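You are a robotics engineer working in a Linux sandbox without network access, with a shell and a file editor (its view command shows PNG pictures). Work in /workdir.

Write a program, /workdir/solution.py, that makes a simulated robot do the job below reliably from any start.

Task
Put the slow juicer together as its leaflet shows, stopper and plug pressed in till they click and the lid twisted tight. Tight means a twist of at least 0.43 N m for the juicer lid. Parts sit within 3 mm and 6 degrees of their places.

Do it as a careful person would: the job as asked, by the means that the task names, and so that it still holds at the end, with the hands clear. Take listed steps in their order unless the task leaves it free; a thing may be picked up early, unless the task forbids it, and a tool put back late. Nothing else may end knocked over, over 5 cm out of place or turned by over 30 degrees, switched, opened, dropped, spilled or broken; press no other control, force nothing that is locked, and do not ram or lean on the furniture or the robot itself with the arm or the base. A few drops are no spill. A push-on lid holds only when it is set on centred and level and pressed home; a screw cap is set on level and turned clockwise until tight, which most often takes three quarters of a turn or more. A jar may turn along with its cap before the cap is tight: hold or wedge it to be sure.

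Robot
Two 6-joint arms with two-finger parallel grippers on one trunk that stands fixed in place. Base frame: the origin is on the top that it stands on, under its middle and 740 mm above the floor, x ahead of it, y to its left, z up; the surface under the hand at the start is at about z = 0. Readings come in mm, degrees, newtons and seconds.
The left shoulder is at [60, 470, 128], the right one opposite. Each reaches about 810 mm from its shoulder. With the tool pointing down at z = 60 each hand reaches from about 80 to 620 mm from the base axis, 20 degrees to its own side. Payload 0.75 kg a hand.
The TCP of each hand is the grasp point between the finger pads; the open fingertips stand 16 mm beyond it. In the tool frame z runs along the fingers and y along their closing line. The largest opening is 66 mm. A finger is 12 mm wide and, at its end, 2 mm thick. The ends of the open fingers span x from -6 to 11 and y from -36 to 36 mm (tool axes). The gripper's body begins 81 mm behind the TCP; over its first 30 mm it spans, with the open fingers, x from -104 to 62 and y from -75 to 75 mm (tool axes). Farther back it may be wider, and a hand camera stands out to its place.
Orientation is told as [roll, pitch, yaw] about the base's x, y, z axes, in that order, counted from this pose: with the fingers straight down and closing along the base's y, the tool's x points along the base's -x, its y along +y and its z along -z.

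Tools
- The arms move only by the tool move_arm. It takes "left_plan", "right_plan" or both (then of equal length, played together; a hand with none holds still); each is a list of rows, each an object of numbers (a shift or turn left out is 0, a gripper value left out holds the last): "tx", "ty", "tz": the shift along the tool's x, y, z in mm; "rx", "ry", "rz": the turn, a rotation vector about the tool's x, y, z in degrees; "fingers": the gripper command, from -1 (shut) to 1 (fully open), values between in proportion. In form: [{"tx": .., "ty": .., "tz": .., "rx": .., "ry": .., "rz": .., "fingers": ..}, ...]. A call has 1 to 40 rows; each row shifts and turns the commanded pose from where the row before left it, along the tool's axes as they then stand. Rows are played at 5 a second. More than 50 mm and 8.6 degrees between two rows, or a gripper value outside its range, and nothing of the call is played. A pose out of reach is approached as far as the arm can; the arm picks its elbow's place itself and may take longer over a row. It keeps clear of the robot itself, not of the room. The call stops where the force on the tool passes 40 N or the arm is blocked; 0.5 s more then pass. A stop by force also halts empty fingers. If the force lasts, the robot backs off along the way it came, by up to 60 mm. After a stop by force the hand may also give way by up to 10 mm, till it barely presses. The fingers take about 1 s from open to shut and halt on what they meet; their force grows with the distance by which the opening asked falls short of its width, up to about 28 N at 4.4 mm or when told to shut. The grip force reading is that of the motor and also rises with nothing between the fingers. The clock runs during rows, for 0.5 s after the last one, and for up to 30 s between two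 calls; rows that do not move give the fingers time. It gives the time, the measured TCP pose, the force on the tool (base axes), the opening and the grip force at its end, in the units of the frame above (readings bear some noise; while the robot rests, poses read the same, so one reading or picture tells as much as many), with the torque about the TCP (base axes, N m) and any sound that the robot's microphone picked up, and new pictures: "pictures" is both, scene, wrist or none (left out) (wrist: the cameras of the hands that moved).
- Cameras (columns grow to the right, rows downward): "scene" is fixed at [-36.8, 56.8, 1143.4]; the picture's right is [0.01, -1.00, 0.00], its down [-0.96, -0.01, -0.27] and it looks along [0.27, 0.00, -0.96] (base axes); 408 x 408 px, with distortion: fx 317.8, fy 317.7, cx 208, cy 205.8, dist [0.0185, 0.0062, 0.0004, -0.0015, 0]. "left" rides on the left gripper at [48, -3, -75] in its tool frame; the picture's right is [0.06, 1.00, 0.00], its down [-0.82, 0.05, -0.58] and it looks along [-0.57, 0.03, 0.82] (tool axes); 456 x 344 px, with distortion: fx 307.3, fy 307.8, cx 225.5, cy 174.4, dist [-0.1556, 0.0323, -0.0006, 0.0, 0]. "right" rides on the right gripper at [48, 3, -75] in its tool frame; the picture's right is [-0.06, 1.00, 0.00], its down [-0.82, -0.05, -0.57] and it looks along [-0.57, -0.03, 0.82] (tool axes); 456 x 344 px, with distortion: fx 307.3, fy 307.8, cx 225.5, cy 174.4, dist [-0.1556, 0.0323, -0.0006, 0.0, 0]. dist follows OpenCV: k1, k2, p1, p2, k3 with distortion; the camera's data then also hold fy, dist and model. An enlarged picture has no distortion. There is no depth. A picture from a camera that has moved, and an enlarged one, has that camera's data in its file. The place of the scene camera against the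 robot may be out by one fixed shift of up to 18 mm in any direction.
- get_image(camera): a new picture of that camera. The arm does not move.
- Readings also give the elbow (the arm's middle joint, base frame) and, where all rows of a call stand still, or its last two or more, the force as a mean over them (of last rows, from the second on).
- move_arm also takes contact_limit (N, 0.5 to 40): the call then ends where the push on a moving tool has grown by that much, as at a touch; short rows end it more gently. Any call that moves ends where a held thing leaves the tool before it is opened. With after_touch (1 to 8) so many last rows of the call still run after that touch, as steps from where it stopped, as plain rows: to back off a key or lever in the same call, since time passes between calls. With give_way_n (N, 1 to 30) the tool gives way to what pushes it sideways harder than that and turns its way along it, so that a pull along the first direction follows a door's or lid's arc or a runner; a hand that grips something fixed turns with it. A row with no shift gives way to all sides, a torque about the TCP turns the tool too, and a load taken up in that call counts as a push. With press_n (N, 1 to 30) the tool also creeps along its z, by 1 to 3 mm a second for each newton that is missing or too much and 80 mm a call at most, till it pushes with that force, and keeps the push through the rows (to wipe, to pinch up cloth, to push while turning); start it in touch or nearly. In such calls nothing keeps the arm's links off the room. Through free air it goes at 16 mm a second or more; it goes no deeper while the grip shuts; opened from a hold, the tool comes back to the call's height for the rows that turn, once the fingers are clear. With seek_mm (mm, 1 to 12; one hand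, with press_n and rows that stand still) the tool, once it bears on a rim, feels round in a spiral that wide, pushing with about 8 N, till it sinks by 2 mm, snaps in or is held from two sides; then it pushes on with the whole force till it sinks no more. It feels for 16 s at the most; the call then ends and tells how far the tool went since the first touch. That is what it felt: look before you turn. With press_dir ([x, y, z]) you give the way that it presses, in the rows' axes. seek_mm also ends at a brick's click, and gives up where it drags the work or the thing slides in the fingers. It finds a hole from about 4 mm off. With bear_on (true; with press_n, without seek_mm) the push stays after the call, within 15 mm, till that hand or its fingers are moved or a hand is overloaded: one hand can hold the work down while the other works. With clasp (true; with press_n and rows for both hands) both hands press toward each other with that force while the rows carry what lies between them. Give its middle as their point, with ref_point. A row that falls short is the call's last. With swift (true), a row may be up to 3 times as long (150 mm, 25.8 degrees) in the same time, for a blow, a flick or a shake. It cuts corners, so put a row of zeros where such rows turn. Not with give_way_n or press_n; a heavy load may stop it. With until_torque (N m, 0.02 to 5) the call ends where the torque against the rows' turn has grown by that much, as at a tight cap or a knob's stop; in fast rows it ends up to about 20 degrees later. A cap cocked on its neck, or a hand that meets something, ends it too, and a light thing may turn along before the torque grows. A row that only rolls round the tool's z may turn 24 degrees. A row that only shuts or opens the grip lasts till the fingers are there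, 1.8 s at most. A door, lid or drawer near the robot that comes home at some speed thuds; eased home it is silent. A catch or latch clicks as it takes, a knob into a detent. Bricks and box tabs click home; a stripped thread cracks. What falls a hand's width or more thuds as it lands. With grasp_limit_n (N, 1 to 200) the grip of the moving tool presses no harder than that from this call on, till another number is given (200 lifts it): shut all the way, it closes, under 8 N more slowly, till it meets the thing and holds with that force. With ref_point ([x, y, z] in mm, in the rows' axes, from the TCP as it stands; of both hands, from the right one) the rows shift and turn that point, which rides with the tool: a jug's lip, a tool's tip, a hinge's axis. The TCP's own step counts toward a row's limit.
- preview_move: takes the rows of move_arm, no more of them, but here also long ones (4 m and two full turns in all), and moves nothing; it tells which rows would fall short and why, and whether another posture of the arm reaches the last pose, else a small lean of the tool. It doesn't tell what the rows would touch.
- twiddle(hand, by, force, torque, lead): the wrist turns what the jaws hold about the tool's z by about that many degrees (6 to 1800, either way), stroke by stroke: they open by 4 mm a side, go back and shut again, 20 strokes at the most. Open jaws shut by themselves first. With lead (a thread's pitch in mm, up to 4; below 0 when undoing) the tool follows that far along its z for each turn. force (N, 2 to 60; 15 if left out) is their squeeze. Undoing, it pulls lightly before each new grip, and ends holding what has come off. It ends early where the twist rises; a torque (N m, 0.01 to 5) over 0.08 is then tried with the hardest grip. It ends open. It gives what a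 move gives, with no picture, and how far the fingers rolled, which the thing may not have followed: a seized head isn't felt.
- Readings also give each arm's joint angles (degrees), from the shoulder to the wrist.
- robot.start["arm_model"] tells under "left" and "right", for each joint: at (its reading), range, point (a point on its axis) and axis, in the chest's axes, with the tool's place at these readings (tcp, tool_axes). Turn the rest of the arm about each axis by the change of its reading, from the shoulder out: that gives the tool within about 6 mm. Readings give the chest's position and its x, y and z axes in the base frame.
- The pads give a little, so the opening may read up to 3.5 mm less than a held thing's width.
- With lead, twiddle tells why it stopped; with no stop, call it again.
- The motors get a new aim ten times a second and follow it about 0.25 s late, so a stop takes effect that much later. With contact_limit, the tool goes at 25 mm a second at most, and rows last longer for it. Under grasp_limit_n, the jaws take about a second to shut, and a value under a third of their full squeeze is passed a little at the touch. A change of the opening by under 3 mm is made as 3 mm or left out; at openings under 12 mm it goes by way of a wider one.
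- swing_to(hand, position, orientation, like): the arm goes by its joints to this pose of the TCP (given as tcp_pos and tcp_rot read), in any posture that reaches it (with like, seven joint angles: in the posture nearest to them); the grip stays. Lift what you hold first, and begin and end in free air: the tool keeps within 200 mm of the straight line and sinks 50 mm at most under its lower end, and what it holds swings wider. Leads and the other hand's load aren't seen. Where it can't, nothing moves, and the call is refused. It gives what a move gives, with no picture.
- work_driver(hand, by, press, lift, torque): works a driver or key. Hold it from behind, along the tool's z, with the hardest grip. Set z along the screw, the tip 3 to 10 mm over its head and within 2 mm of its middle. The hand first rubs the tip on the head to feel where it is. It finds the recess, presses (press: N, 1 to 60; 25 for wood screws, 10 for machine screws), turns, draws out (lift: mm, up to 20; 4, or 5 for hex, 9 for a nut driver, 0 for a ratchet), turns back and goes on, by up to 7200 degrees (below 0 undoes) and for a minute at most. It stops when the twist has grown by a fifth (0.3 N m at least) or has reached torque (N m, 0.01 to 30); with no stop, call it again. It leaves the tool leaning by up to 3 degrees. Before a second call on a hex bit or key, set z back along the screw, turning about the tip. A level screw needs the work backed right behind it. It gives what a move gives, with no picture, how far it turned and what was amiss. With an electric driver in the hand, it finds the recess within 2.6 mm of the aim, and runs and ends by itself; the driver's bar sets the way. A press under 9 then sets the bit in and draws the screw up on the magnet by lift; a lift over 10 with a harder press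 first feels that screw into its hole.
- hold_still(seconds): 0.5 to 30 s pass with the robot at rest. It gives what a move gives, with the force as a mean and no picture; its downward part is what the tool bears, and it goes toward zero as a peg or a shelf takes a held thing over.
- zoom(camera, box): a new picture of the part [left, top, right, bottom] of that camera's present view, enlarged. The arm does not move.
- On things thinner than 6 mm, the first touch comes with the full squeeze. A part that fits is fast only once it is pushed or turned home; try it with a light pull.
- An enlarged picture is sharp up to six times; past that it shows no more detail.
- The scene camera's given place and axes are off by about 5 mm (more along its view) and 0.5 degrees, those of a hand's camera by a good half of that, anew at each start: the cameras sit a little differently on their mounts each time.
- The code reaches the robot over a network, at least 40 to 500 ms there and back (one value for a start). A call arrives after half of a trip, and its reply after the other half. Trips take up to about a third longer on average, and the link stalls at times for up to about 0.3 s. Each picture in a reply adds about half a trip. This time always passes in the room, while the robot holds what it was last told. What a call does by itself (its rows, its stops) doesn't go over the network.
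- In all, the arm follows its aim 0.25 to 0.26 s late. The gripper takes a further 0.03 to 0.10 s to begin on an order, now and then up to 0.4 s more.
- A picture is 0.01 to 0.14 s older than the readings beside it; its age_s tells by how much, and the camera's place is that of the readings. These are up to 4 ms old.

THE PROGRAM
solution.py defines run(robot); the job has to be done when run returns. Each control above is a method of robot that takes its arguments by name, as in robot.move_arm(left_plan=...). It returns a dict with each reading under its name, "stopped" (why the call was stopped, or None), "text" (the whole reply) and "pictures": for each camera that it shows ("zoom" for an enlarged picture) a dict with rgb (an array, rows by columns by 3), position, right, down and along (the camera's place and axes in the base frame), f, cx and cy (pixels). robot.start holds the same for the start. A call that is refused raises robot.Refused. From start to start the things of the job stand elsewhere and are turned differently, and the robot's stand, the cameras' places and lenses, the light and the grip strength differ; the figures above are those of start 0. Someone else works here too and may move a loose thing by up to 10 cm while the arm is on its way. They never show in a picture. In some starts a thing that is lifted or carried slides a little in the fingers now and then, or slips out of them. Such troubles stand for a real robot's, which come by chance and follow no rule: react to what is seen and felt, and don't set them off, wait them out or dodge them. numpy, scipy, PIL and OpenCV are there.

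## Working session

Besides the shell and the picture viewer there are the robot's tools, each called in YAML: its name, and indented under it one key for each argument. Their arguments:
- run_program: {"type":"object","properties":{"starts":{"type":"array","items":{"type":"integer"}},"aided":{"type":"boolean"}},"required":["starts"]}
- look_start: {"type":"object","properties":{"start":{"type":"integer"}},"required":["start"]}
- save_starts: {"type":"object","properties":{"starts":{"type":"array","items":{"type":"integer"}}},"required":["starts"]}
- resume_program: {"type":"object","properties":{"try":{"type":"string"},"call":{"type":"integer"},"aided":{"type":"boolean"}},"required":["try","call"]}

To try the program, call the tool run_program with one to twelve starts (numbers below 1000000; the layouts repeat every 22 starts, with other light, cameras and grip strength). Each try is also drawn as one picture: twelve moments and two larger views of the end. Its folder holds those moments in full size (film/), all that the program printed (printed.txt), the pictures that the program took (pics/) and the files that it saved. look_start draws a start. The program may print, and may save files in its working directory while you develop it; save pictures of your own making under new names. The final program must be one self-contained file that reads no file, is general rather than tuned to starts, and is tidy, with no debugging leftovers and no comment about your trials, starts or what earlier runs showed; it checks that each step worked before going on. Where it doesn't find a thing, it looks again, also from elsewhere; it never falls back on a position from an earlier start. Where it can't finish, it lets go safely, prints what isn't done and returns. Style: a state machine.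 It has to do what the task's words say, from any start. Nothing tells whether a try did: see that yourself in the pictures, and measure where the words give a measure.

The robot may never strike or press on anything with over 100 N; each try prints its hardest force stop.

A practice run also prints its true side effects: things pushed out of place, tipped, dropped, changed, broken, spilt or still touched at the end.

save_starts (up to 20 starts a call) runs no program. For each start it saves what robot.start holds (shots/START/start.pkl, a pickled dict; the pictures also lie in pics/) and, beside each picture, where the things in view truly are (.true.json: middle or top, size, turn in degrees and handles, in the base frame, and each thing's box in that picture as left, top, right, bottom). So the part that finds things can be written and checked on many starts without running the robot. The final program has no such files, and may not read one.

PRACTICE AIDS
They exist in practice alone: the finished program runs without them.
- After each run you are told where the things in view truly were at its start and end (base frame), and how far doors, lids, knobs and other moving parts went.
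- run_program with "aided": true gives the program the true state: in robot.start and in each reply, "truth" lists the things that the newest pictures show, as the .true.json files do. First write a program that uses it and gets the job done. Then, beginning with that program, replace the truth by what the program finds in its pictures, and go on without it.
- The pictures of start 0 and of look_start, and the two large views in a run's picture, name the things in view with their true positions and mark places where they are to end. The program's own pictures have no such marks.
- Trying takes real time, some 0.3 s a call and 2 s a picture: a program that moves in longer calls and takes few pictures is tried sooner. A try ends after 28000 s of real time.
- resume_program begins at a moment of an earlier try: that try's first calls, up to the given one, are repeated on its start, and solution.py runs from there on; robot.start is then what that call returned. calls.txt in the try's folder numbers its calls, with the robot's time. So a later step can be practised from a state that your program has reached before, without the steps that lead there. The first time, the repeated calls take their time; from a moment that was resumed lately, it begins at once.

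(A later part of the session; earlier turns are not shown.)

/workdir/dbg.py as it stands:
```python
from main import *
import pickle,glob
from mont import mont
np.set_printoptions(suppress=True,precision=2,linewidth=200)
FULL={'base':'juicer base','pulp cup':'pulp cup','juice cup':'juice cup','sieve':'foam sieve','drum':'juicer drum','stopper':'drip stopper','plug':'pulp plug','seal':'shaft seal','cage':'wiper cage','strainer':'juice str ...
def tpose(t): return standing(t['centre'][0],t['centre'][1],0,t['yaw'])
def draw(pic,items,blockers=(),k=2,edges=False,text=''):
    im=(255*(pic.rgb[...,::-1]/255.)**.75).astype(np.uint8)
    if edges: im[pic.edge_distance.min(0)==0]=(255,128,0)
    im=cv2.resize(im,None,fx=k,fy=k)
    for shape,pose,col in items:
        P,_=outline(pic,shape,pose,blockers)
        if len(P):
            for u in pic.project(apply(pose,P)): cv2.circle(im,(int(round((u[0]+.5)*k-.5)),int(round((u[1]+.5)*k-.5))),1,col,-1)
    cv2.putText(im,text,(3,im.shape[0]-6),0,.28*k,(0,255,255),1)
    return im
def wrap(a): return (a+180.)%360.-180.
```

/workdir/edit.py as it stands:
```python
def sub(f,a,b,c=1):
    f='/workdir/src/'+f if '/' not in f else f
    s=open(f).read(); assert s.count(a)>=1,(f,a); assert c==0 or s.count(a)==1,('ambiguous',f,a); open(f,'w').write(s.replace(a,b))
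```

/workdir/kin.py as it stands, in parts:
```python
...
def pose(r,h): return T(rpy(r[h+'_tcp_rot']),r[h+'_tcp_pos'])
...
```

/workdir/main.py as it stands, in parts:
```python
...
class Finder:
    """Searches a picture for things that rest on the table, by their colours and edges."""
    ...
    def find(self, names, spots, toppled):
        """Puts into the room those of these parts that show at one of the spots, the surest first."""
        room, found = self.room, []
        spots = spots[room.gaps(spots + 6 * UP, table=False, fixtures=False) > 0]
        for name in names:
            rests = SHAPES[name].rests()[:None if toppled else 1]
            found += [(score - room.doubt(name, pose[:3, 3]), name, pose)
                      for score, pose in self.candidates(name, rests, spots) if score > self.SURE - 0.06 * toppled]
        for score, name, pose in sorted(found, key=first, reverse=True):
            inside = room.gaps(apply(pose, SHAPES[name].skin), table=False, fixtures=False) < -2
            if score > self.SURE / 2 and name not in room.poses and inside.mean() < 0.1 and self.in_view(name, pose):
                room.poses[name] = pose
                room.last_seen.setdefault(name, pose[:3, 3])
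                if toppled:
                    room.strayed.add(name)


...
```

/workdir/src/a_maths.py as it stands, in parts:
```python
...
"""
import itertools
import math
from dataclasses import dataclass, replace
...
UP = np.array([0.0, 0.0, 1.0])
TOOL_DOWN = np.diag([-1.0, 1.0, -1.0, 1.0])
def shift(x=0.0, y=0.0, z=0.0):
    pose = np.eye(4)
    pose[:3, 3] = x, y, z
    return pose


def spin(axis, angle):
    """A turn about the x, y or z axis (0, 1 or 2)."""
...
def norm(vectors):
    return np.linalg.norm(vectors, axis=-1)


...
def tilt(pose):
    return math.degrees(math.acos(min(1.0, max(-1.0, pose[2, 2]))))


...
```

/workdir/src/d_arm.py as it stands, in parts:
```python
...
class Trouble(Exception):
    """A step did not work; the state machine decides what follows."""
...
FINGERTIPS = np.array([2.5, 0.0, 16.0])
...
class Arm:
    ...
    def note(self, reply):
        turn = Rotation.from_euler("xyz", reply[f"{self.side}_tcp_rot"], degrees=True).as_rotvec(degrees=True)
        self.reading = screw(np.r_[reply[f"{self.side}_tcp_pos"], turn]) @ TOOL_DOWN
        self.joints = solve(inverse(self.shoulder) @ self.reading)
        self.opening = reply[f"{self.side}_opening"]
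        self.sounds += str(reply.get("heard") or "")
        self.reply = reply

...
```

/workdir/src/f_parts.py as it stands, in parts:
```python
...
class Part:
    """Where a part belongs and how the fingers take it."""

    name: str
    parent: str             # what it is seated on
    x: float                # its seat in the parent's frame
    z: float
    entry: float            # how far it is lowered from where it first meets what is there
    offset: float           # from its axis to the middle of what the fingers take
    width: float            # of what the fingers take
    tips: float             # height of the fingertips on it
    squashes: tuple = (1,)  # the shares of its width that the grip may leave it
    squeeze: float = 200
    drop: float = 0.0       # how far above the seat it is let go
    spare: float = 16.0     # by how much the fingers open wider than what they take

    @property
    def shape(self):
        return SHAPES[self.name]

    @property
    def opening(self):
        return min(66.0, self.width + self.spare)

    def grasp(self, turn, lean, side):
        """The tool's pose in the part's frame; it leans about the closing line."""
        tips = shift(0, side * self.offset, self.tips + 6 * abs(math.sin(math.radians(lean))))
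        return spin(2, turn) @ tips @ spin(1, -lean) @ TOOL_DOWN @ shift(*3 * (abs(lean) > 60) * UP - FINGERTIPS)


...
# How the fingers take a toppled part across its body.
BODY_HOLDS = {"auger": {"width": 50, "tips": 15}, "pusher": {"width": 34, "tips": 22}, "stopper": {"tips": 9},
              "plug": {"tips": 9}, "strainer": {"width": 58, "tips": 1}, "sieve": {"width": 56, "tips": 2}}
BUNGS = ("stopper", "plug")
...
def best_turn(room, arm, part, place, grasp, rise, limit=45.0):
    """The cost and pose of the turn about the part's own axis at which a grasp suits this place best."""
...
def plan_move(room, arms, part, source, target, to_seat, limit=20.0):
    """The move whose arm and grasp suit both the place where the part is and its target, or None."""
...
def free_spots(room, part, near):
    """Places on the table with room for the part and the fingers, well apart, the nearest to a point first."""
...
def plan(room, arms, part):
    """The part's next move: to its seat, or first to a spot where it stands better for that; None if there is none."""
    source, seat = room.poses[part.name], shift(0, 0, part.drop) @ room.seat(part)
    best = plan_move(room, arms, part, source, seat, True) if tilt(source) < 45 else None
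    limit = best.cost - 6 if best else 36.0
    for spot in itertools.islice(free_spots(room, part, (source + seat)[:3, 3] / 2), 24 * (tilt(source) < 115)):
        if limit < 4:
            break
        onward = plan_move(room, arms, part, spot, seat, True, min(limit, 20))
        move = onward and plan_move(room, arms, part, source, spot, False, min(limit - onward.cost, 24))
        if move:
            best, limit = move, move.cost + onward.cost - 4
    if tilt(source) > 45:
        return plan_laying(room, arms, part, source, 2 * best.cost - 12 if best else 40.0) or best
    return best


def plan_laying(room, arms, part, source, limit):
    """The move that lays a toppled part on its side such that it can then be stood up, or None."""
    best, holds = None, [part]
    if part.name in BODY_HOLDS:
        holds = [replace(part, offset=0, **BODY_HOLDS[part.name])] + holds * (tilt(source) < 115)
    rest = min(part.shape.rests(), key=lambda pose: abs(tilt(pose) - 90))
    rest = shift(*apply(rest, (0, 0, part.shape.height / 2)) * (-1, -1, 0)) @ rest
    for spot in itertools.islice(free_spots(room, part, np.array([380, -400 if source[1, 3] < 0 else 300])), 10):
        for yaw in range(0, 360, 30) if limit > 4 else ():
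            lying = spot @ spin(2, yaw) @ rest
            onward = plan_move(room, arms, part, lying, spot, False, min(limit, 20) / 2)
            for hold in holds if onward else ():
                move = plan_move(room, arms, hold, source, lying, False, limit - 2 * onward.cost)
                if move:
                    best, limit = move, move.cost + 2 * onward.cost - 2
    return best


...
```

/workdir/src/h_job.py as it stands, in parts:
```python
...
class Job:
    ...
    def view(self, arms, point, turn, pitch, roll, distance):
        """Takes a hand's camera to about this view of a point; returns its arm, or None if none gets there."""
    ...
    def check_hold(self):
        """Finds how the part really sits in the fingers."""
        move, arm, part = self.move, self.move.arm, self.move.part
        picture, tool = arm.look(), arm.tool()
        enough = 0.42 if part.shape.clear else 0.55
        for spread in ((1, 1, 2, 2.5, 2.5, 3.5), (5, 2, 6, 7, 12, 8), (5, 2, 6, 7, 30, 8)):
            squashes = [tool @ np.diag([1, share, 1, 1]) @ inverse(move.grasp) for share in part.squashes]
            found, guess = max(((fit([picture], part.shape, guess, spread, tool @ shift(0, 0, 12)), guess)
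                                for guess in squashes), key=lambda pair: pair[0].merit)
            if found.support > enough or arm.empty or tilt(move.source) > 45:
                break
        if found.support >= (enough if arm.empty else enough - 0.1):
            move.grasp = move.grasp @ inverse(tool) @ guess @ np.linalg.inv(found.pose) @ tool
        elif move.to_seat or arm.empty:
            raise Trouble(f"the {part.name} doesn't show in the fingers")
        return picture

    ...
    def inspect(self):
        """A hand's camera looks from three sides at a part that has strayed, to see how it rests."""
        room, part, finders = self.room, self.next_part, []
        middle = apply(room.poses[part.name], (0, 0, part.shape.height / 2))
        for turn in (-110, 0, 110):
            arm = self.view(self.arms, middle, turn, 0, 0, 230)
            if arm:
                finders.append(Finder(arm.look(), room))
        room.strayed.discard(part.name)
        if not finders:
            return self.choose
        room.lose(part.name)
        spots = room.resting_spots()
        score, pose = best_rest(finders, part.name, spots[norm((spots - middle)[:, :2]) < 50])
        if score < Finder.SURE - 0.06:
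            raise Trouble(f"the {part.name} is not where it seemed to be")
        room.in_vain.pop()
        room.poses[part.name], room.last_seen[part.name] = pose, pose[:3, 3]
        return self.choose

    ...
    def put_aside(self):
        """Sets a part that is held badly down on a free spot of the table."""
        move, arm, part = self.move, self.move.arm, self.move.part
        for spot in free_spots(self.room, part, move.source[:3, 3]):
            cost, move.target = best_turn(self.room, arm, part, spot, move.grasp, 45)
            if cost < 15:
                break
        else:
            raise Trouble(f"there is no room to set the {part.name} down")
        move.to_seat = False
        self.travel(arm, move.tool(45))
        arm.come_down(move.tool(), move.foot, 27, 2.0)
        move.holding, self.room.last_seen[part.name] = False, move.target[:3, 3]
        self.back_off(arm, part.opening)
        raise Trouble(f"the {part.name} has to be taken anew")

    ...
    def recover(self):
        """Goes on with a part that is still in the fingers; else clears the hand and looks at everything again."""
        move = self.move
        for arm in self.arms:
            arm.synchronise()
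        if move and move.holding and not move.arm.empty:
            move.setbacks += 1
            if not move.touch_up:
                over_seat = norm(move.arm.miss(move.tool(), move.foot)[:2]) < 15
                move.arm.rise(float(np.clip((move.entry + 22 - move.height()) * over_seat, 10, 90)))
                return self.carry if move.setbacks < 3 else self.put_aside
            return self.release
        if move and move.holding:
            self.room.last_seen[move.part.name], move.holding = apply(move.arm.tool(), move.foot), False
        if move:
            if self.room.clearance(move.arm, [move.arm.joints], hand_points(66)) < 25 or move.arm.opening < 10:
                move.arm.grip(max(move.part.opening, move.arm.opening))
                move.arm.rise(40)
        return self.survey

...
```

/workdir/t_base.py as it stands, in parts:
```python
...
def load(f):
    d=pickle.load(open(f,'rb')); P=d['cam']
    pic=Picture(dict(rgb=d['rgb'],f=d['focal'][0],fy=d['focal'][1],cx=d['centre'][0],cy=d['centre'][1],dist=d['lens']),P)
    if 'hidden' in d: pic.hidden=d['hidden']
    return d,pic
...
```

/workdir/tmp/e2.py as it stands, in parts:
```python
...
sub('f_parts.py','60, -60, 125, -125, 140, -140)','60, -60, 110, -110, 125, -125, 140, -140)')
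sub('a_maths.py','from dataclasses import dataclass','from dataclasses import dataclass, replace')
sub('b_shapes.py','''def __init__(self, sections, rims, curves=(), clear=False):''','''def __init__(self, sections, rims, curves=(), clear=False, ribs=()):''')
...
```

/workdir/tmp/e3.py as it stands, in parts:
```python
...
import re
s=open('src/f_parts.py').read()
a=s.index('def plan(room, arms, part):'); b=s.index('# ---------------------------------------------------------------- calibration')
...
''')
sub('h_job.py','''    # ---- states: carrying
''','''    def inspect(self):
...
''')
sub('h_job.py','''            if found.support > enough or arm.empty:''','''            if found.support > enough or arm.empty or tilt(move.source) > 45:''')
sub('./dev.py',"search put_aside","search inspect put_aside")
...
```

```bash
cd /workdir && cat dev.py brief.py exp11.py tmp/b11.py; cat edit.py
```

```text
import main, os, time, sys, functools
from dbg import *
SHORT={v:k for k,v in FULL.items()}
def r1(v): return '['+' '.join('%.1f'%x for x in np.ravel(v))+']'
def say(*a): open('log.txt','a').write(' '.join(str(x) for x in a)+'\n')
class Spy:
    def __init__(s,r): s._r=r; s.start=r.start; s.Refused=r.Refused; s.n=0; s.truth={}; s.job=None; s.t=0; s.take(r.start); s.fill()
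    def fill(s):
        s.start=dict(s.start); s.start['pictures']=dict(s.start.get('pictures') or {})
        for c in('scene','left','right'):
            if c not in s.start['pictures']: s.start['pictures'][c]=s.get_image(camera=c)['pictures'][c]
    def take(s,r):
        for t in r.get('truth') or []:
            n=SHORT.get(t['name'],t['name']); o=s.truth.get(n); m=s.job and s.job.move
            if n in FULL and o and (norm(np.array(t['centre'])-o['ref'])>1.8) and not (m and m.part.name==n and m.holding): say('    [%d] MOVED'%s.n,n,r1(o['ref']),r1(t['centre']),t['tilt']); o=None
            t['ref']=t['centre'] if o is None or (m and m.part.name==n and m.holding) else o['ref']; s.truth[n]=t
    def __getattr__(s,name):
        def f(**k):
            r=getattr(s._r,name)(**k); s.n+=1; s.take(r); s.t=r.get('time_s',s.t)
            if r.get('heard') or r.get('stopped'): say('    [%d]'%s.n,r.get('heard'),r.get('stopped'))
            return r
        return f
def tr(spy,n):
    t=spy.truth.get(n); return t and 'T%s z%.0f tilt %s yaw %.0f'%(r1(t['centre'][:2]),t['foot_top_z'][0],t['tilt'],t['yaw'])
class Dev(Job):
    cache=True; k=0; resumed=False
    def save(s,tag,pic,items,text='',k=2):
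        s.k+=1; cv2.imwrite(f'd{s.k:03d}_{tag.replace(" ","")}.jpg',draw(pic,items,text=text,k=k),[1,80])
    def key(s): return '/workdir/tmp/cal3_%s.pkl'%'_'.join('%.0f'%v for v in s.robot.start['pictures']['scene']['position'])
    def survey(s):
        if s.robot.start['time_s']>5 and not s.calibrated:
            c=pickle.load(open(s.key(),'rb')); s.load(c); s.robot.get_image(camera='scene'); s.room.poses={'base':c['base']}; gone=True
            for p in PARTS[::-1]:
                t=s.robot.truth.get(p.name)
                if t is not None and (p.name in s.unseated or t['foot_top_z'][0]<8): continue
                if t is None and gone: continue
                gone=False; s.room.seated.add(p.name)
            for p in PARTS:
                if p.name in s.room.seated: s.room.poses[p.name]=s.room.seat(p)
            say('resumed',s.room.seated)
        return Job.survey(s)
    unseated=()
    def load(s,c):
        for a,e in zip(s.arms,c['errors']): a.calibrate(e)
        s.scene_error=c['scene_error']; s.room.leaflet=c['leaflet']; s.calibrated=True; s.C=c['C']
    def calibrate(s):
        if s.cache and os.path.exists(s.key()):
            c=pickle.load(open(s.key(),'rb')); s.room.shift(c['base']@inverse(s.room.poses['base']),list(s.room.poses)); s.load(c); return s.survey
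        nxt=Job.calibrate(s); B=s.room.poses['base']
        if 'base' in s.robot.truth: s.C=tpose(s.robot.truth['base'])@inverse(B)
        say(' off',r1(B[:2,3]-(s.C@B)[:2,3]),'yaw %.1f'%bearing(s.C[:,0]),*[r1(a.errors) for a in s.arms])
        pickle.dump(dict(errors=[a.errors for a in s.arms],base=B,C=s.C,scene_error=s.scene_error,leaflet=s.room.leaflet),open(s.key(),'wb')); return nxt
PU=[]
def PUSH(arm):
    t='P '+' '.join(PU); PU.clear(); return t
def install(job,spy):
    fit0=main.fit; job.fits=[]
    def fit1(pics,shape,guess,spread,frame=None,blockers=(),tries=3):
        f=fit0(pics,shape,guess,spread,frame,blockers,tries); job.fits.append((pics[0],shape,guess,f)); del job.fits[:-20]; return f
    main.fit=fit1
    def wrap_(obj,name,after):
        f=getattr(obj,name)
        @functools.wraps(f)
        def g(*a,**k):
            job.fits.clear() if name in('locate','check_hold') else 0
            b=job.move and job.move.grasp.copy()
            try: r=f(*a,**k)
            except Exception as e:
                if name=='check_hold' and job.fits: after(None,a,k,b)
                raise
            after(r,a,k,b); return r
        setattr(obj,name,g)
    def mid(n,P): return r1(apply(job.C@P,(0,0,SHAPES[n].height/2))[:2])+' z%.1f'%P[2,3]
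    def a_locate(r,a,k,b):
        pic,shape,guess,f=job.fits[-1]; job.save(a[1]+'_look',pic,[(shape,f.pose,(0,255,0))],'%.2f'%f.support)
        say('  look',a[1],'' if r is not None else 'FAILED','sup %.2f seen %.2f col %.2f'%(f.support,f.seen,Finder(pic,job.room).colour(a[1],f.pose)),r1(f.pose[:3,3]-a[2][:3,3]),'at',mid(a[1],f.pose),'tilt %.1f'%tilt(f.pose),tr(spy,a[1])); keep('look',a[1],pic,f.pose,guess=guess,spread=a[3])
    def a_hold(r,a,k,b):
        m=job.move; pic,shape,guess,f=max(job.fits[-len(m.part.squashes):],key=lambda t:t[3].merit); job.save(m.part.name+'_hold',pic,[(shape,f.pose,(0,255,0))],'%.2f'%f.support)
        P=m.arm.tool()@inverse(m.grasp)
        say('  hold sup %.2f seen %.2f k %.2f n %d'%(f.support,f.seen,np.linalg.det(guess),len(job.fits)),r1(unscrew(shift(0,0,-12)@inverse(m.grasp)@b@shift(0,0,12))),'open',m.arm.opening,'tilt %.1f'%tilt(P),'at',mid(m.part.name,P),tr(spy,m.part.name))
        keep('hold',m.part.name,pic,f.pose,grasp=b)
    def keep(kind,name,pic,pose,**more):
        pickle.dump(dict(kind=kind,name=name,rgb=pic.rgb,cam=pic.pose,focal=pic.focal,centre=pic.centre,lens=pic.lens,fingers=(pic.blockers[0][0].half*2,pic.blockers[0][1]),pose=pose,poses=dict(job.room.poses),seated=set(job.room.seated),truth=dict(spy.truth),C=job.C,**more),open('p%03d.pkl'%job.k,'wb'))
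    def a_drum(r,a,k,b):
        pic,shape,G,g=job.fits[-1]; job.save('spouts',pic,[(shape,g.pose,(0,255,0))],'%.2f'%g.support); m=job.move; B=job.room.poses['base']
        say('     spouts sup %.2f seen %.2f'%(g.support,g.seen),r1((g.pose-B)[:2,3]),'yaw %.1f'%(bearing(g.pose[:,0])-bearing(B[:,0])),'socket',r1(apply(job.C,m.target[:3,3])[:2]),tr(spy,'drum'))
    wrap_(job,'find_socket',a_drum)
    wrap_(job,'locate',a_locate); wrap_(job,'check_hold',a_hold)
    find0=Finder.find
    def find1(F,names,spots,toppled):
        names=list(names); find0(F,names,spots,toppled); R=job.room
        say('  find',toppled,'missing',job.missing,*(['\n    %s %.2f at %s tilt %.0f %s'%(n,F.confirm(n,R.poses[n])[0],mid(n,R.poses[n]),tilt(R.poses[n]),tr(spy,n)) for n in names if n in R.poses] if len(names)<13 else []))
        pic=F.picture; rgb=pic.rgb; pic.rgb=(rgb*(1-.4*pic.hidden[...,None])).astype(np.uint8)
        job.save('find',pic,[(SHAPES[n],p,(0,255,0)) for n,p in R.poses.items()],k=1 if pic.size[0]>600 else 2); pic.rgb=rgb
        if names and job.calibrated: pickle.dump(dict(kind='find',names=names,rgb=pic.rgb,cam=pic.pose,focal=pic.focal,centre=pic.centre,lens=pic.lens,hidden=pic.hidden,poses=dict(R.poses),seated=set(R.seated),leaflet=R.leaflet,truth=dict(spy.truth),C=job.C),open('f%03d.pkl'%job.k,'wb'))
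    Finder.find=find1
    rest0=main.best_rest
    def rest1(Fs,name,spots):
        t0=time.time(); r=rest0(Fs,name,spots); P=r[1]
        for F in Fs: job.save(name+'_inspect',F.picture,[(SHAPES[name],P,(0,255,0))] if P is not None else [],'%.2f'%r[0]); keep('inspect',name,F.picture,P,spots=spots)
        say('  inspect',name,len(Fs),'%.2f'%r[0],P is not None and (mid(name,P),round(tilt(P))),tr(spy,name),'%.0fs'%(time.time()-t0)); return r
    main.best_rest=rest1
    for arm in job.arms:
        def a_motion(name,arm=arm):
            def after(r,a,k,b):
                m=job.move
                if name=='bear_down' and a[2]==0 or name=='sink' and sys._getframe(2).f_code.co_name in('come_down','line_up'): return
                if m and m.holding: say('   [%d]'%spy.n,name,a[2:] if name=='bear_down' else '','%.1f'%(r or 0),'foot',r1(-arm.miss(m.tool(),m.foot)),'tilt %.1f'%tilt(arm.tool()@inverse(m.grasp)),r1(arm.reply[arm.side+'_force']),arm.opening,PUSH(arm))
                else: say('   [%d]'%spy.n,'come_down',r1(-arm.miss(a[0],a[1])),PUSH(arm))
            return after
        for name in('come_down','bear_down','sink'): wrap_(arm,name,a_motion(name))
        def a_press(r,a,k,b,arm=arm): say('   [%d] press'%spy.n,a[0],'tips',r1(apply(arm.tool(),FINGERTIPS)-job.room.seat(job.move.part)[:3,3]),'elbow %.0f'%arm.joints[2],r1(arm.reply[arm.side+'_force']),arm.opening)
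        def a_roll(r,a,k,b,arm=arm):
            if r>0.2 or a[0]<0: say('   [%d] roll %.0f'%(spy.n,a[0]),r,'q6 %.0f'%arm.joints[5],tr(spy,'lid'))
        wrap_(arm,'press',a_press); wrap_(arm,'roll',a_roll)
        def pushing(point,arm=arm,f=arm.pushing):
            v=f(point); L=sys._getframe(1).f_locals; PU.append('%.0f/%.1f'%(v,-arm.miss(L['pose'],point)[2])); return v
        arm.pushing=pushing
    def state(name):
        f=getattr(job,name)
        @functools.wraps(f)
        def g():
            m=job.move
            if name=='approach': say('==',m.part.name,m.arm.side,'lean %.0f cost %.1f'%(180-tilt(m.grasp),m.cost),'' if m.to_seat else 'RELAY '+r1(m.target[:2,3]),'TOUCHUP'*bool(m.touch_up),'call',spy.n,'t %.0f real %.0f'%(spy.t,time.time()-T0))
            elif name not in('choose','grasp','carry','lower','release','verify','accept'): say(' >',name,'call',spy.n,'t %.0f real %.0f'%(spy.t,time.time()-T0))
            if name=='choose' and job.until and job.until in job.room.seated: return None
            try: return f()
            except Exception as e: say(' TROUBLE',name,e); raise
        setattr(job,name,g)
    for name in STATES:
        if hasattr(job,name): state(name)
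    main.print=lambda *a: (say(' PRINT',*a) if str(a[0]).startswith(('verify:','survey: the base')) and len(a)==2 or a[0]=='survey: the base has been moved' else 0,print(*a))
STATES='survey calibrate choose approach grasp carry lower release click tighten verify accept recover push_seal search inspect put_aside give_up'.split()
def run(robot,**opt):
    global T0; T0=time.time()
    spy=Spy(robot); job=spy.job=Dev(spy); job.C=np.eye(4); job.until=None; job.__dict__.update(opt); install(job,spy)
    try: job.run()
    finally:
        spy.get_image(camera='scene'); say('END t %.0f real %.0f calls %d'%(spy.t,time.time()-T0,spy.n))
        for n in FULL: say('  ',n,tr(spy,n))
import sys,re
for d in sys.argv[1:]:
    print('#####',d)
    L=open(d+'/log.txt').read().split('\n'); out=[]; cur=''
    for l in L:
        m=re.match(r'\s+hold sup ([\d.]+) seen [\d.]+ k ([\d.]+) n (\d+) \[(.*?)\] open ([\d.]+) tilt ([\d.]+) at \[(.*?)\] z([-\d.]+) (?:T\[(.*?)\] z([-\d.]+) tilt (\d+))?',l)
        if m:
            v=[float(x) for x in m[4].split()]; e=[a-b for a,b in zip(map(float,m[7].split()+[m[8]]),map(float,m[9].split()+[m[10]]))] if m[9] else [0]
            if float(m[1])>.6 and max(map(abs,v[:3]))<3 and max(map(abs,v[3:]))<5 and max(map(abs,e))<3.2: cur+=' h'; continue
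            cur+=' H(%s %s e%s t%s)'%(m[1],m[4],[round(x) for x in e],m[11]); continue
        m=re.match(r'\s+look (.*?) (FAILED)? sup ([\d.]+) seen [\d.]+ col ([\d.]+) \[.*?\] at \[(.*?)\] z([-\d.]+) tilt ([\d.]+) (?:T\[(.*?)\] z([-\d.]+) tilt (\d+))?',l)
        if m:
            e=[a-b for a,b in zip(map(float,m[5].split()+[m[6]]),map(float,m[8].split()+[m[9]]))] if m[8] else [0]
            if not m[2] and float(m[3])>.62 and max(map(abs,e))<2.5 and float(m[7])<3: cur+=' l'; continue
            cur+=' L(%s%s e%s t%s/%s)'%(m[2] or '',m[3],[round(x) for x in e],m[7],m[10]); continue
        m=re.match(r'\s+\[\d+\] come_down +([-\d.]+) foot \[(.*?)\] tilt ([\d.]+)',l)
        if m: cur+=' d' if float(m[1])<1.5 and max(abs(float(x)) for x in m[2].split()[:2])<1.5 else ' D(%s t%s)'%(m[2],m[3]); continue
        m=re.match(r'\s+\[\d+\] come_down \[(.*?)\]',l)
        if m: cur+=' g' if max(abs(float(x)) for x in m[1].split())<2 else ' G(%s)'%m[1]; continue
        m=re.match(r'\s+\[\d+\] press (\d+) tips \[.*? ([-\d.]+)\]',l)
        if m: cur+=' p%s:%s'%(m[1],m[2]); continue
        m=re.match(r'\s+\[\d+\] roll ([-\d]+) ([-\d.]+)',l)
        if m: cur+=' r'+m[2]; continue
        m=re.match(r'\s+\[(\d+)\] MOVED (.*?) \[(.*?)\] \[(.*?)\] (\d+)',l)
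        if m:
            e=[float(b)-float(a) for a,b in zip(m[3].split(),m[4].split())]
            if max(map(abs,e))>3.5 or int(m[5])>3: cur+=' MOVED[%s](%s %s t%s)'%(m[1],m[2],[round(x) for x in e],m[5])
            continue
        if 'spouts' in l: cur+=' s'+l.split()[2]; continue
        if 'bear_down' in l: cur+=' b'; continue
        if ' sink ' in l or 'find True missing []'==l.strip(): continue
        if l.startswith('==') or l.startswith('END'): out.append(cur); cur=re.sub(r' real \d+','',l); continue
        if out and out[-1].startswith('') and cur.startswith('END'): cur+=' |'+re.sub(r'\.0| tilt 0| yaw \S+','',l.strip()); continue
        cur+=' '+re.sub(r' t \d+ real \d+| None','',l.strip())
    print('\n'.join(out+[cur]))
from dev import *
def steps(job,state,stop):
    while state and state.__name__ not in stop: state=state()
def run(robot,names=None,seed=0):
    import dev; dev.T0=time.time()
    spy=Spy(robot); job=spy.job=Dev(spy); job.C=np.eye(4); job.until=None; install(job,spy); room=job.room
    steps(job,job.survey,('choose',)); rng=np.random.default_rng(int(abs(spy.start['pictures']['scene']['position'][1]))+seed)
    job.judge=lambda:None; job.near_juicer=lambda n:False; room.strayed.clear()
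    for name in names or ['auger','stopper','pusher','plug','strainer','auger','pulp cup','stopper','auger','pusher']:
        part=next(p for p in PARTS if p.name==name)
        if name not in room.poses or tilt(room.poses[name])>30: say('#### skip',name); continue
        try:
            m=None
            for spot in itertools.islice(free_spots(room,part,room.poses[name][:3,3]*.5+np.array([330,np.sign(room.poses[name][1,3]+60)*300-60,0])*.5),12):
                if room.gaps(spot[None,:3,3]+30*UP,name,table=False)[0]<(70 if part.shape.height>40 else 50): continue
                m=plan_move(room,job.arms,part,room.poses[name],spot,False,6)
                if m: break
            if not m: say('#### no spot',name); continue
            job.move=m; job.approach(); job.grasp(); job.carry(); arm=m.arm
            for k in range(30):
                lean=rng.uniform(40,65)*rng.choice([-1,1]); h=rng.uniform(5,50)
                P=m.target@m.grasp; T=P@shift(0,0,16)@spin(1,lean)@shift(0,0,-16); B=T@inverse(m.grasp); W=apply(B,part.shape.points)
                T=shift(*(m.target[:2,3]-apply(B,(0,0,part.shape.height/2))[:2]),h-W[:,2].min())@T; j=arm.reach(T,3)
                if j is not None and room.clearance(arm,[j],hand_points(66))>10: break
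            else: T=shift(0,0,100)@P; lean=0
            job.travel(arm,T); m.holding=False; arm.grip(66); arm.rise(30); room.last_seen[name]=m.target[:3,3]
        except Trouble as e:
            say('#### setup trouble',e); job.recover()
        job.troubles=0; type(job).next_part=part; room.seat=lambda p: room.poses['base']@shift(0,0,p.z if p.parent=='base' and p.x==0 else 130)
        state=job.survey; n=0
        while n<40 and job.troubles<5:
            n+=1
            try:
                if state.__name__=='choose' and name in room.poses and name not in room.strayed:
                    P=room.poses[name]; spy.get_image(camera='scene'); t=spy.truth[name]
                    say('####',name,'truth',r1(t['centre']),t['tilt'],'seen',r1(apply(job.C@P,(0,0,part.shape.height/2))),round(tilt(P)))
                    if tilt(P)<30: break
                    t0=time.time(); state=state(); m=job.move; say('#### plan',m.arm.side,'lean %.0f to tilt %.0f cost %.1f %.0fs'%(180-tilt(m.grasp),tilt(m.target),m.cost,time.time()-t0))
                else: state=state()
            except Trouble as e:
                job.troubles+=1; say('#### trouble',e); state=job.recover
        if job.move.holding: job.move.arm.synchronise(); job.move.arm.grip(66); job.move.holding=False
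    say('END')
import sys,re
for d in sys.argv[1:]:
    print('##',d); out='';last=''
    for l in open(d+'/log.txt'):
        l=l.strip().replace('.0 ',' ').replace('.0]',']')
        m=re.match(r'#### (.*?) truth \[(.*?)\] (\d+) seen \[(.*?)\] (\d+)',l)
        if m:
            if m[1]!=last: out+='\n'+m[1]+':'; last=m[1]
            e=[round(float(b)-float(a)) for a,b in zip(m[2].split(),m[4].split())]
            out+=' (%s t%s/%s%s)'%(m[2],m[3],m[5],' e%s'%e if max(map(abs,e))>3 else ''); continue
        if l.startswith('#### plan'): out+=' '+l[10:].replace('lean ','').replace(' to tilt ','>').replace(' cost ',' c'); continue
        if l.startswith('####'): out+=' !'+re.sub(r'; the commanded.*|trouble the |stopped in row.*hand\)','',l[5:])[:70]; continue
        if l.startswith('inspect'): out+=' i'+re.search(r' (\d [\d.]+)',l)[1]
    print(out)
def sub(f,a,b,c=1):
    f='/workdir/src/'+f if '/' not in f else f
    s=open(f).read(); assert s.count(a)>=1,(f,a); assert c==0 or s.count(a)==1,('ambiguous',f,a); open(f,'w').write(s.replace(a,b))
```

```bash
cd /workdir && ls runs | tail -12; tail -15 runs/034_start5/printed.txt | cut -c1-400; grep -n "TROUBLE\|####" runs/034_start5/log.txt | tail -14 | cut -c1-300; tail -8 runs/034_start5/calls.txt | cut -c1-300
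```

```text
032_start10
032_start11
032_start5
032_start7
032_start9
033_start10
033_start11
033_start5
034_start10
034_start11
034_start5
034_start9
    arm.synchronise()
    ~~~~~~~~~~~~~~~^^
  File "/workdir/main.py", line 652, in synchronise
    self.note(self.robot.swing_to(hand=self.side, position=pose[:3, 3].tolist(), orientation=turn.tolist(),
              ~~~~~~~~~~~~~~~~~~~^^^^^^^^^^^^^^^^^^^^^^^^^^^^^^^^^^^^^^^^^^^^^^^^^^^^^^^^^^^^^^^^^^^^^^^^^^
                                  like=list(self.reply[f"{self.side}_joint angles"])))
                                  ^^^^^^^^^^^^^^^^^^^^^^^^^^^^^^^^^^^^^^^^^^^^^^^^^^^
  File "/workdir/dev.py", line 19, in f
    r=getattr(s._r,name)(**k); s.n+=1; s.take(r); s.t=r.get('time_s',s.t)
           ~~~~~~~~~~~~^^
Refused: it found no way there; nothing moved
185:#### trouble the plug is not where it seemed to be
191: TROUBLE grasp the right arm stopped in row 7 (right hand): the held thing left the tool; the commanded pose is now the measured one
192:#### setup trouble the right arm stopped in row 7 (right hand): the held thing left the tool; the commanded pose is now the measured one
202:#### strainer truth [522.0 -370.0 33.0] 0 seen [520.4 -370.9 32.4] 0
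217:#### auger truth [204.0 -213.0 26.0] 77 seen [203.6 -212.8 25.0] 77
218:#### plan right lean 60 to tilt 0 cost 2.6 0s
226:#### auger truth [133.0 -137.0 35.0] 0 seen [133.7 -136.5 34.5] 0
242:#### pulp cup truth [195.0 65.0 39.0] 75 seen [-1.9 58.5 34.7] 9
250:#### setup trouble the left arm stopped in row 26 (left hand): the force on the tool passed its limit at 40 N (the readings are from after the stop); the commanded pose is now the measured one
271: TROUBLE inspect the stopper is not where it seemed to be
272:#### trouble the stopper is not where it seemed to be
275: TROUBLE carry the left arm falls short
276:#### trouble the left arm falls short
278: TROUBLE recover it found no way there; nothing moved
682 1586.3 s get_image
683 1593.7 s move_arm
684 1602.7 s move_arm
685 1604.5 s move_arm
686 1604.6 s get_image
687 1610.4 s move_arm
688 1610.5 s get_image
689 1617.2 s move_arm
```

```bash
cd /workdir && sed -n 240,280p runs/034_start5/log.txt | cut -c1-260; ls runs/034_start5 | head -30; ls runs/034_start5/film
```

```text
 > inspect call 611 t 1368 real 1505
  inspect pulp cup 1 0.41 ('[-1.9 58.5] z0.1', 9) T[195.0 65.0] z-19 tilt 75 yaw 48 1s
#### pulp cup truth [195.0 65.0 39.0] 75 seen [-1.9 58.5 34.7] 9
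== stopper left lean 10 cost 0.8 RELAY [130.0 140.0]  call 615 t 1387 real 1521
  look stopper  sup 0.90 seen 0.74 col 0.64 [0.8 -0.7 0.4] at [132.8 -56.1] z-1.1 tilt 0.3 T[132.0 -56.0] z0 tilt 0 yaw 170
  look stopper  sup 0.85 seen 0.76 col 0.55 [-0.2 0.2 0.1] at [132.6 -55.9] z-1.0 tilt 0.1 T[132.0 -56.0] z0 tilt 0 yaw 170
   [628] come_down [-0.0 -0.2 0.4] P -5/1.4 -7/-1.2 -4/9.1 -5/3.6 -4/0.4
  hold sup 0.71 seen 0.56 k 0.93 n 1 [0.2 1.6 -0.6 -0.1 -0.3 0.8] open 17.6 tilt 1.3 at [134.8 -52.2] z19.6 T[134.0 -52.0] z20 tilt 2 yaw 170
  hold sup 0.83 seen 0.51 k 0.93 n 1 [-0.1 0.1 0.0 -0.2 -0.0 -0.1] open 17.6 tilt 0.9 at [137.9 146.3] z16.1 T[137.0 146.0] z16 tilt 1 yaw 123
    [634] None stopped in row 26 (left hand): the force on the tool passed its limit at 40 N (the readings are from after the stop); the commanded pose is now the measured one
#### setup trouble the left arm stopped in row 26 (left hand): the force on the tool passed its limit at 40 N (the readings are from after the stop); the commanded pose is now the measured one
 > recover call 634 t 1437 real 1568
 > survey call 636 t 1439 real 1571
  find True missing ['stopper', 'pusher'] 
    pulp cup 0.50 at [1.1 2.1] z33.0 tilt 88 T[195.0 65.0] z-19 tilt 75 yaw 48
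  find True missing ['stopper', 'pusher']
  find True missing ['stopper', 'pusher']
 > search call 662 t 1486 real 1663
  look stopper FAILED sup 0.25 seen 0.74 col 0.06 [-3.0 -5.9 -8.6] at [280.1 -58.7] z121.4 tilt 10.7 T[263.0 819.0] z287 tilt 11 yaw -100
  look stopper FAILED sup 0.22 seen 0.72 col 0.06 [-3.1 -6.1 -12.9] at [282.3 -59.9] z121.6 tilt 9.9 T[263.0 819.0] z287 tilt 11 yaw -100
  look stopper FAILED sup 0.25 seen 0.74 col 0.06 [-3.2 -6.7 -16.3] at [279.8 -59.5] z122.7 tilt 11.2 T[263.0 819.0] z287 tilt 11 yaw -100
  look stopper FAILED sup 0.23 seen 0.75 col 0.06 [9.2 -5.5 -2.7] at [295.1 -59.3] z127.3 tilt 10.3 T[263.0 819.0] z287 tilt 11 yaw -100
  look stopper FAILED sup 0.21 seen 0.69 col 0.06 [11.1 -6.7 -3.2] at [298.7 -58.5] z131.3 tilt 13.9 T[263.0 819.0] z287 tilt 11 yaw -100
  look stopper FAILED sup 0.24 seen 0.78 col 0.06 [5.8 -4.2 -20.3] at [289.5 -56.4] z118.7 tilt 6.9 T[263.0 819.0] z287 tilt 11 yaw -100
  find True missing ['stopper', 'pusher']
    [671] thud None
  find True missing ['stopper', 'pusher']
  find True missing ['pusher'] 
    stopper 0.29 at [84.1 63.3] z10.0 tilt 90 T[169.0 587.0] z-4 tilt 90 yaw 52
 > inspect call 675 t 1552 real 1740
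  inspect stopper 3 0.10 ('[75.1 40.0] z3.7', 63) T[169.0 587.0] z-4 tilt 90 yaw 52 4s
 TROUBLE inspect the stopper is not where it seemed to be
#### trouble the stopper is not where it seemed to be
 > recover call 686 t 1604 real 1783
  hold sup 0.22 seen 0.75 k 0.93 n 3 [0.0 0.0 0.0 0.0 0.0 0.0] open 65.7 tilt 10.8 at [266.3 820.1] z294.6 T[169.0 587.0] z-4 tilt 90 yaw 52
 TROUBLE carry the left arm falls short
#### trouble the left arm falls short
 > recover call 689 t 1617 real 1793
 TROUBLE recover it found no way there; nothing moved
calls.txt
d001_find.jpg
d002_find.jpg
d003_auger_look.jpg
d004_auger_look.jpg
d005_auger_hold.jpg
d006_auger_hold.jpg
d007_find.jpg
d008_auger_inspect.jpg
d009_auger_inspect.jpg
d010_auger_inspect.jpg
d011_auger_look.jpg
d012_auger_look.jpg
d013_auger_hold.jpg
d014_auger_hold.jpg
d015_stopper_look.jpg
d016_stopper_look.jpg
d017_stopper_hold.jpg
d018_stopper_hold.jpg
d019_find.jpg
d020_stopper_inspect.jpg
d021_pusher_look.jpg
d022_pusher_look.jpg
d023_pusher_hold.jpg
d024_pusher_hold.jpg
d025_find.jpg
d026_pusher_inspect.jpg
d027_pusher_inspect.jpg
d028_pusher_inspect.jpg
d029_pusher_look.jpg
00_0s.png
01_100s.png
02_242s.png
03_436s.png
04_633s.png
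05_759s.png
06_948s.png
07_1140s.png
08_1243s.png
09_1351s.png
10_1466s.png
11_1617s.png
```

```bash
cd /workdir && cat > tmp/e1.py <<'EOF'
from edit import sub
sub('d_arm.py','''        self.note(self.robot.swing_to(hand=self.side, position=pose[:3, 3].tolist(), orientation=turn.tolist(),
                                      like=list(self.reply[f"{self.side}_joint angles"])))
        self.command, self.exact = pose, True
''','''        with contextlib.suppress(self.robot.Refused):
            self.note(self.robot.swing_to(hand=self.side, position=pose[:3, 3].tolist(), orientation=turn.tolist(),
                                          like=list(self.reply[f"{self.side}_joint angles"])))
            self.command, self.exact = pose, True
''')
sub('a_maths.py','import itertools\n','import contextlib\nimport itertools\n')
sub('f_parts.py','''    spare: float = 16.0     # by how much the fingers open wider than what they take
''','''    spare: float = 16.0     # by how much the fingers open wider than what they take
    depth: float = 0.0      # how much farther the fingers reach along the tool
''')
sub('f_parts.py','''        return spin(2, turn) @ tips @ spin(1, -lean) @ TOOL_DOWN @ shift(*3 * (abs(lean) > 60) * UP - FINGERTIPS)
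''','''        depth = self.depth + 3 * (abs(lean) > 60)
        return spin(2, turn) @ tips @ spin(1, -lean) @ TOOL_DOWN @ shift(*depth * UP - FINGERTIPS)

    def holds(self):
        """The ways to take the part when it has toppled. The auger would swing if it were held by its pin."""
        across = [replace(self, offset=0, **BODY_HOLDS[self.name])] if self.name in BODY_HOLDS else []
        return across + [self] * (self.name != "auger")
''')
sub('f_parts.py','''BODY_HOLDS = {"auger": {"width": 50, "tips": 15}, "pusher": {"width": 34, "tips": 22}, "stopper": {"tips": 9},
              "plug": {"tips": 9}, "strainer": {"width": 58, "tips": 1}, "sieve": {"width": 56, "tips": 2}}''',
'''BODY_HOLDS = {"auger": {"width": 50, "tips": 31, "depth": 4}, "pusher": {"width": 34, "tips": 22},
              "stopper": {"tips": 9}, "plug": {"tips": 9}, "strainer": {"width": 58, "tips": 1},
              "sieve": {"width": 56, "tips": 2}}''')
sub('f_parts.py','''    best = plan_move(room, arms, part, source, seat, True) if tilt(source) < 45 else None
    limit = best.cost - 6 if best else 36.0
''','''    toppled = tilt(source) > 45
    best = None if toppled else plan_move(room, arms, part, source, seat, True)
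    hold, limit = part.holds()[-1] if toppled else part, best.cost - 6 if best else 36.0
''')
sub('f_parts.py','''        move = onward and plan_move(room, arms, part, source, spot, False, min(limit - onward.cost, 24))''',
'''        move = onward and plan_move(room, arms, hold, source, spot, False, min(limit - onward.cost, 24))''')
sub('f_parts.py','''    if tilt(source) > 45:
        return plan_laying''','''    if toppled:
        return plan_laying''')
sub('f_parts.py','''    best, holds = None, [part]
    if part.name in BODY_HOLDS:
        holds = [replace(part, offset=0, **BODY_HOLDS[part.name])] + holds * (tilt(source) < 115)
''','''    best, holds = None, part.holds()[:None if tilt(source) < 115 else 1]
''')
sub('f_parts.py','''            onward = plan_move(room, arms, part, lying, spot, False, min(limit, 20) / 2)''','''            onward = plan_move(room, arms, part.holds()[-1], lying, spot, False, min(limit, 20) / 2)''')
sub('h_job.py','''            if found.support > enough or arm.empty or tilt(move.source) > 45:''','''            if found.support > enough or arm.empty:''')
sub('h_job.py','''        """Sets a part that is held badly down on a free spot of the table."""
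        move, arm, part = self.move, self.move.arm, self.move.part
        for spot in free_spots(self.room, part, move.source[:3, 3]):
            cost, move.target = best_turn(self.room, arm, part, spot, move.grasp, 45)
            if cost < 15:
                break
        else:
            raise Trouble(f"there is no room to set the {part.name} down")
        move.to_seat = False
''','''        """Sets a part that doesn't get to its target down on another spot of the table, or where it was."""
        move, arm, part = self.move, self.move.arm, self.move.part
        spots = [spot for spot in free_spots(self.room, part, move.source[:3, 3]) if norm((spot - move.target)[:2, 3]) > 90]
        turns = (best_turn(self.room, arm, part, spot, move.grasp, 45, 15) for spot in spots)
        move.target, move.to_seat = next((pose for cost, pose in turns if cost < 15), move.source), False
''')
sub('h_job.py','''                return self.carry if move.setbacks < 3 else self.put_aside''','''                return self.carry if move.to_seat and move.setbacks < 3 else self.put_aside''')
sub('h_job.py','''        for turn in (-110, 0, 110):
            arm = self.view(self.arms, middle, turn, 0, 0, 230)
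            if arm:''','''        for turn in (-110, 0, 110, 55, -55, 165):
            arm = len(finders) < 3 and self.view(self.arms, middle, turn, 0, 0, 230)
            if arm:''')
sub('h_job.py','''        if score < Finder.SURE - 0.06:
            raise Trouble(f"the {part.name} is not where it seemed''','''        if score < Finder.SURE + 0.18 - 0.08 * len(finders):
            raise Trouble(f"the {part.name} is not where it seemed''')
EOF
python tmp/e1.py 2>&1 | tail -3 || true; PYTHONPATH=. python tmp/e1.py 2>&1 | tail -3; ./build.sh; python lint.py; cat t_base.py; ls runs/034_start9/f*.pkl runs/032_start9/f*.pkl | tr '\n' ' '
```

```text
    s=open(f).read(); assert s.count(a)>=1,(f,a); assert c==0 or s.count(a)==1,('ambiguous',f,a); open(f,'w').write(s.replace(a,b))
                             ^^^^^^^^^^^^^
AssertionError: ('/workdir/src/d_arm.py', '        self.note(self.robot.swing_to(hand=self.side, position=pose[:3, 3].tolist(), orientation=turn.tolist(),\n                                      like=list(self.reply[f"{self.side}_joint angles"])))\n        self.command, self.exact = pose, True\n')
unused local arc in __init__
unused local x in __init__
unused local random in route
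unused globals set()
unused attrs set()
long []
from dbg import *
import glob,sys,time
def load(f):
    d=pickle.load(open(f,'rb')); P=d['cam']
    pic=Picture(dict(rgb=d['rgb'],f=d['focal'][0],fy=d['focal'][1],cx=d['centre'][0],cy=d['centre'][1],dist=d['lens']),P)
    if 'hidden' in d: pic.hidden=d['hidden']
    return d,pic
if __name__=='__main__':
  rng=np.random.default_rng(0); seen=set()
  for f in sorted(glob.glob('runs/02[4-8]*/f*.pkl')):
    d,pic=load(f); key=(f.split('/')[1],len(d['seated']))
    if key in seen or pic.size[0]<600: continue
    seen.add(key); out=[]
    for mag in(0,4,20,70):
        B=d['poses']['base']; a=rng.uniform(0,6.3); G=shift(mag*np.cos(a),mag*np.sin(a))@B@spin(2,rng.normal()*min(mag,10)/2); ch=G@inverse(B)
        bl=[(SHAPES[n],ch@p if n in d['seated'] else p) for n,p in d['poses'].items() if n!='base']
        s=fit([pic],SHAPES['base'],G,(.5,.5,0,0,0,.3),blockers=bl); m=fit([pic],SHAPES['base'],G,(40,40,0,0,0,6),blockers=bl)
        e=unscrew(inverse(B)@m.pose); out.append('%d: s%.2f m%.2f seen%.2f e(%.1f %.1f %.1f)'%(mag,s.support,m.support,m.seen,e[0],e[1],e[5]))
    print(key,' | '.join(out),flush=True)
runs/032_start9/f057.pkl runs/032_start9/f059.pkl runs/032_start9/f060.pkl runs/032_start9/f061.pkl runs/032_start9/f069.pkl runs/032_start9/f070.pkl runs/034_start9/f007.pkl runs/034_start9/f023.pkl runs/034_start9/f039.pkl runs/034_start9/f051.pkl runs/034_start9/f063.pkl runs/034_start9/f069.pkl runs/034_start9/f081.pkl runs/034_start9/f089.pkl runs/034_start9/f103.pkl runs/034_start9/f119.pkl 
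```

```bash
cd /workdir && grep -c suppress main.py && cat > tmp/t6.py <<'EOF'
from t_base import *
fs=sorted(glob.glob('runs/034_start5/f*.pkl'))
L=[load(f) for f in fs]; L=[(d,p) for d,p in L if p.size[0]>600]
b=L[0][1]; out=[]
for d,p in (L[2],L[-2]):
    ch=np.abs(np.log(p.plain+.03)-np.log(b.plain+.03)).max(2)
    print(np.percentile(ch,[25,50,75,90]))
    out.append(np.hstack([p.rgb[...,::-1],np.repeat((np.clip(ch/.2,0,1)*255).astype(np.uint8)[...,None],3,2)]))
cv2.imwrite('tmp/o.png',cv2.resize(np.vstack(out),None,fx=.55,fy=.55,interpolation=cv2.INTER_AREA))
EOF
python tmp/t6.py
```

```text
1
[0.01 0.01 0.02 0.03]
[0.01 0.01 0.03 0.12]
```

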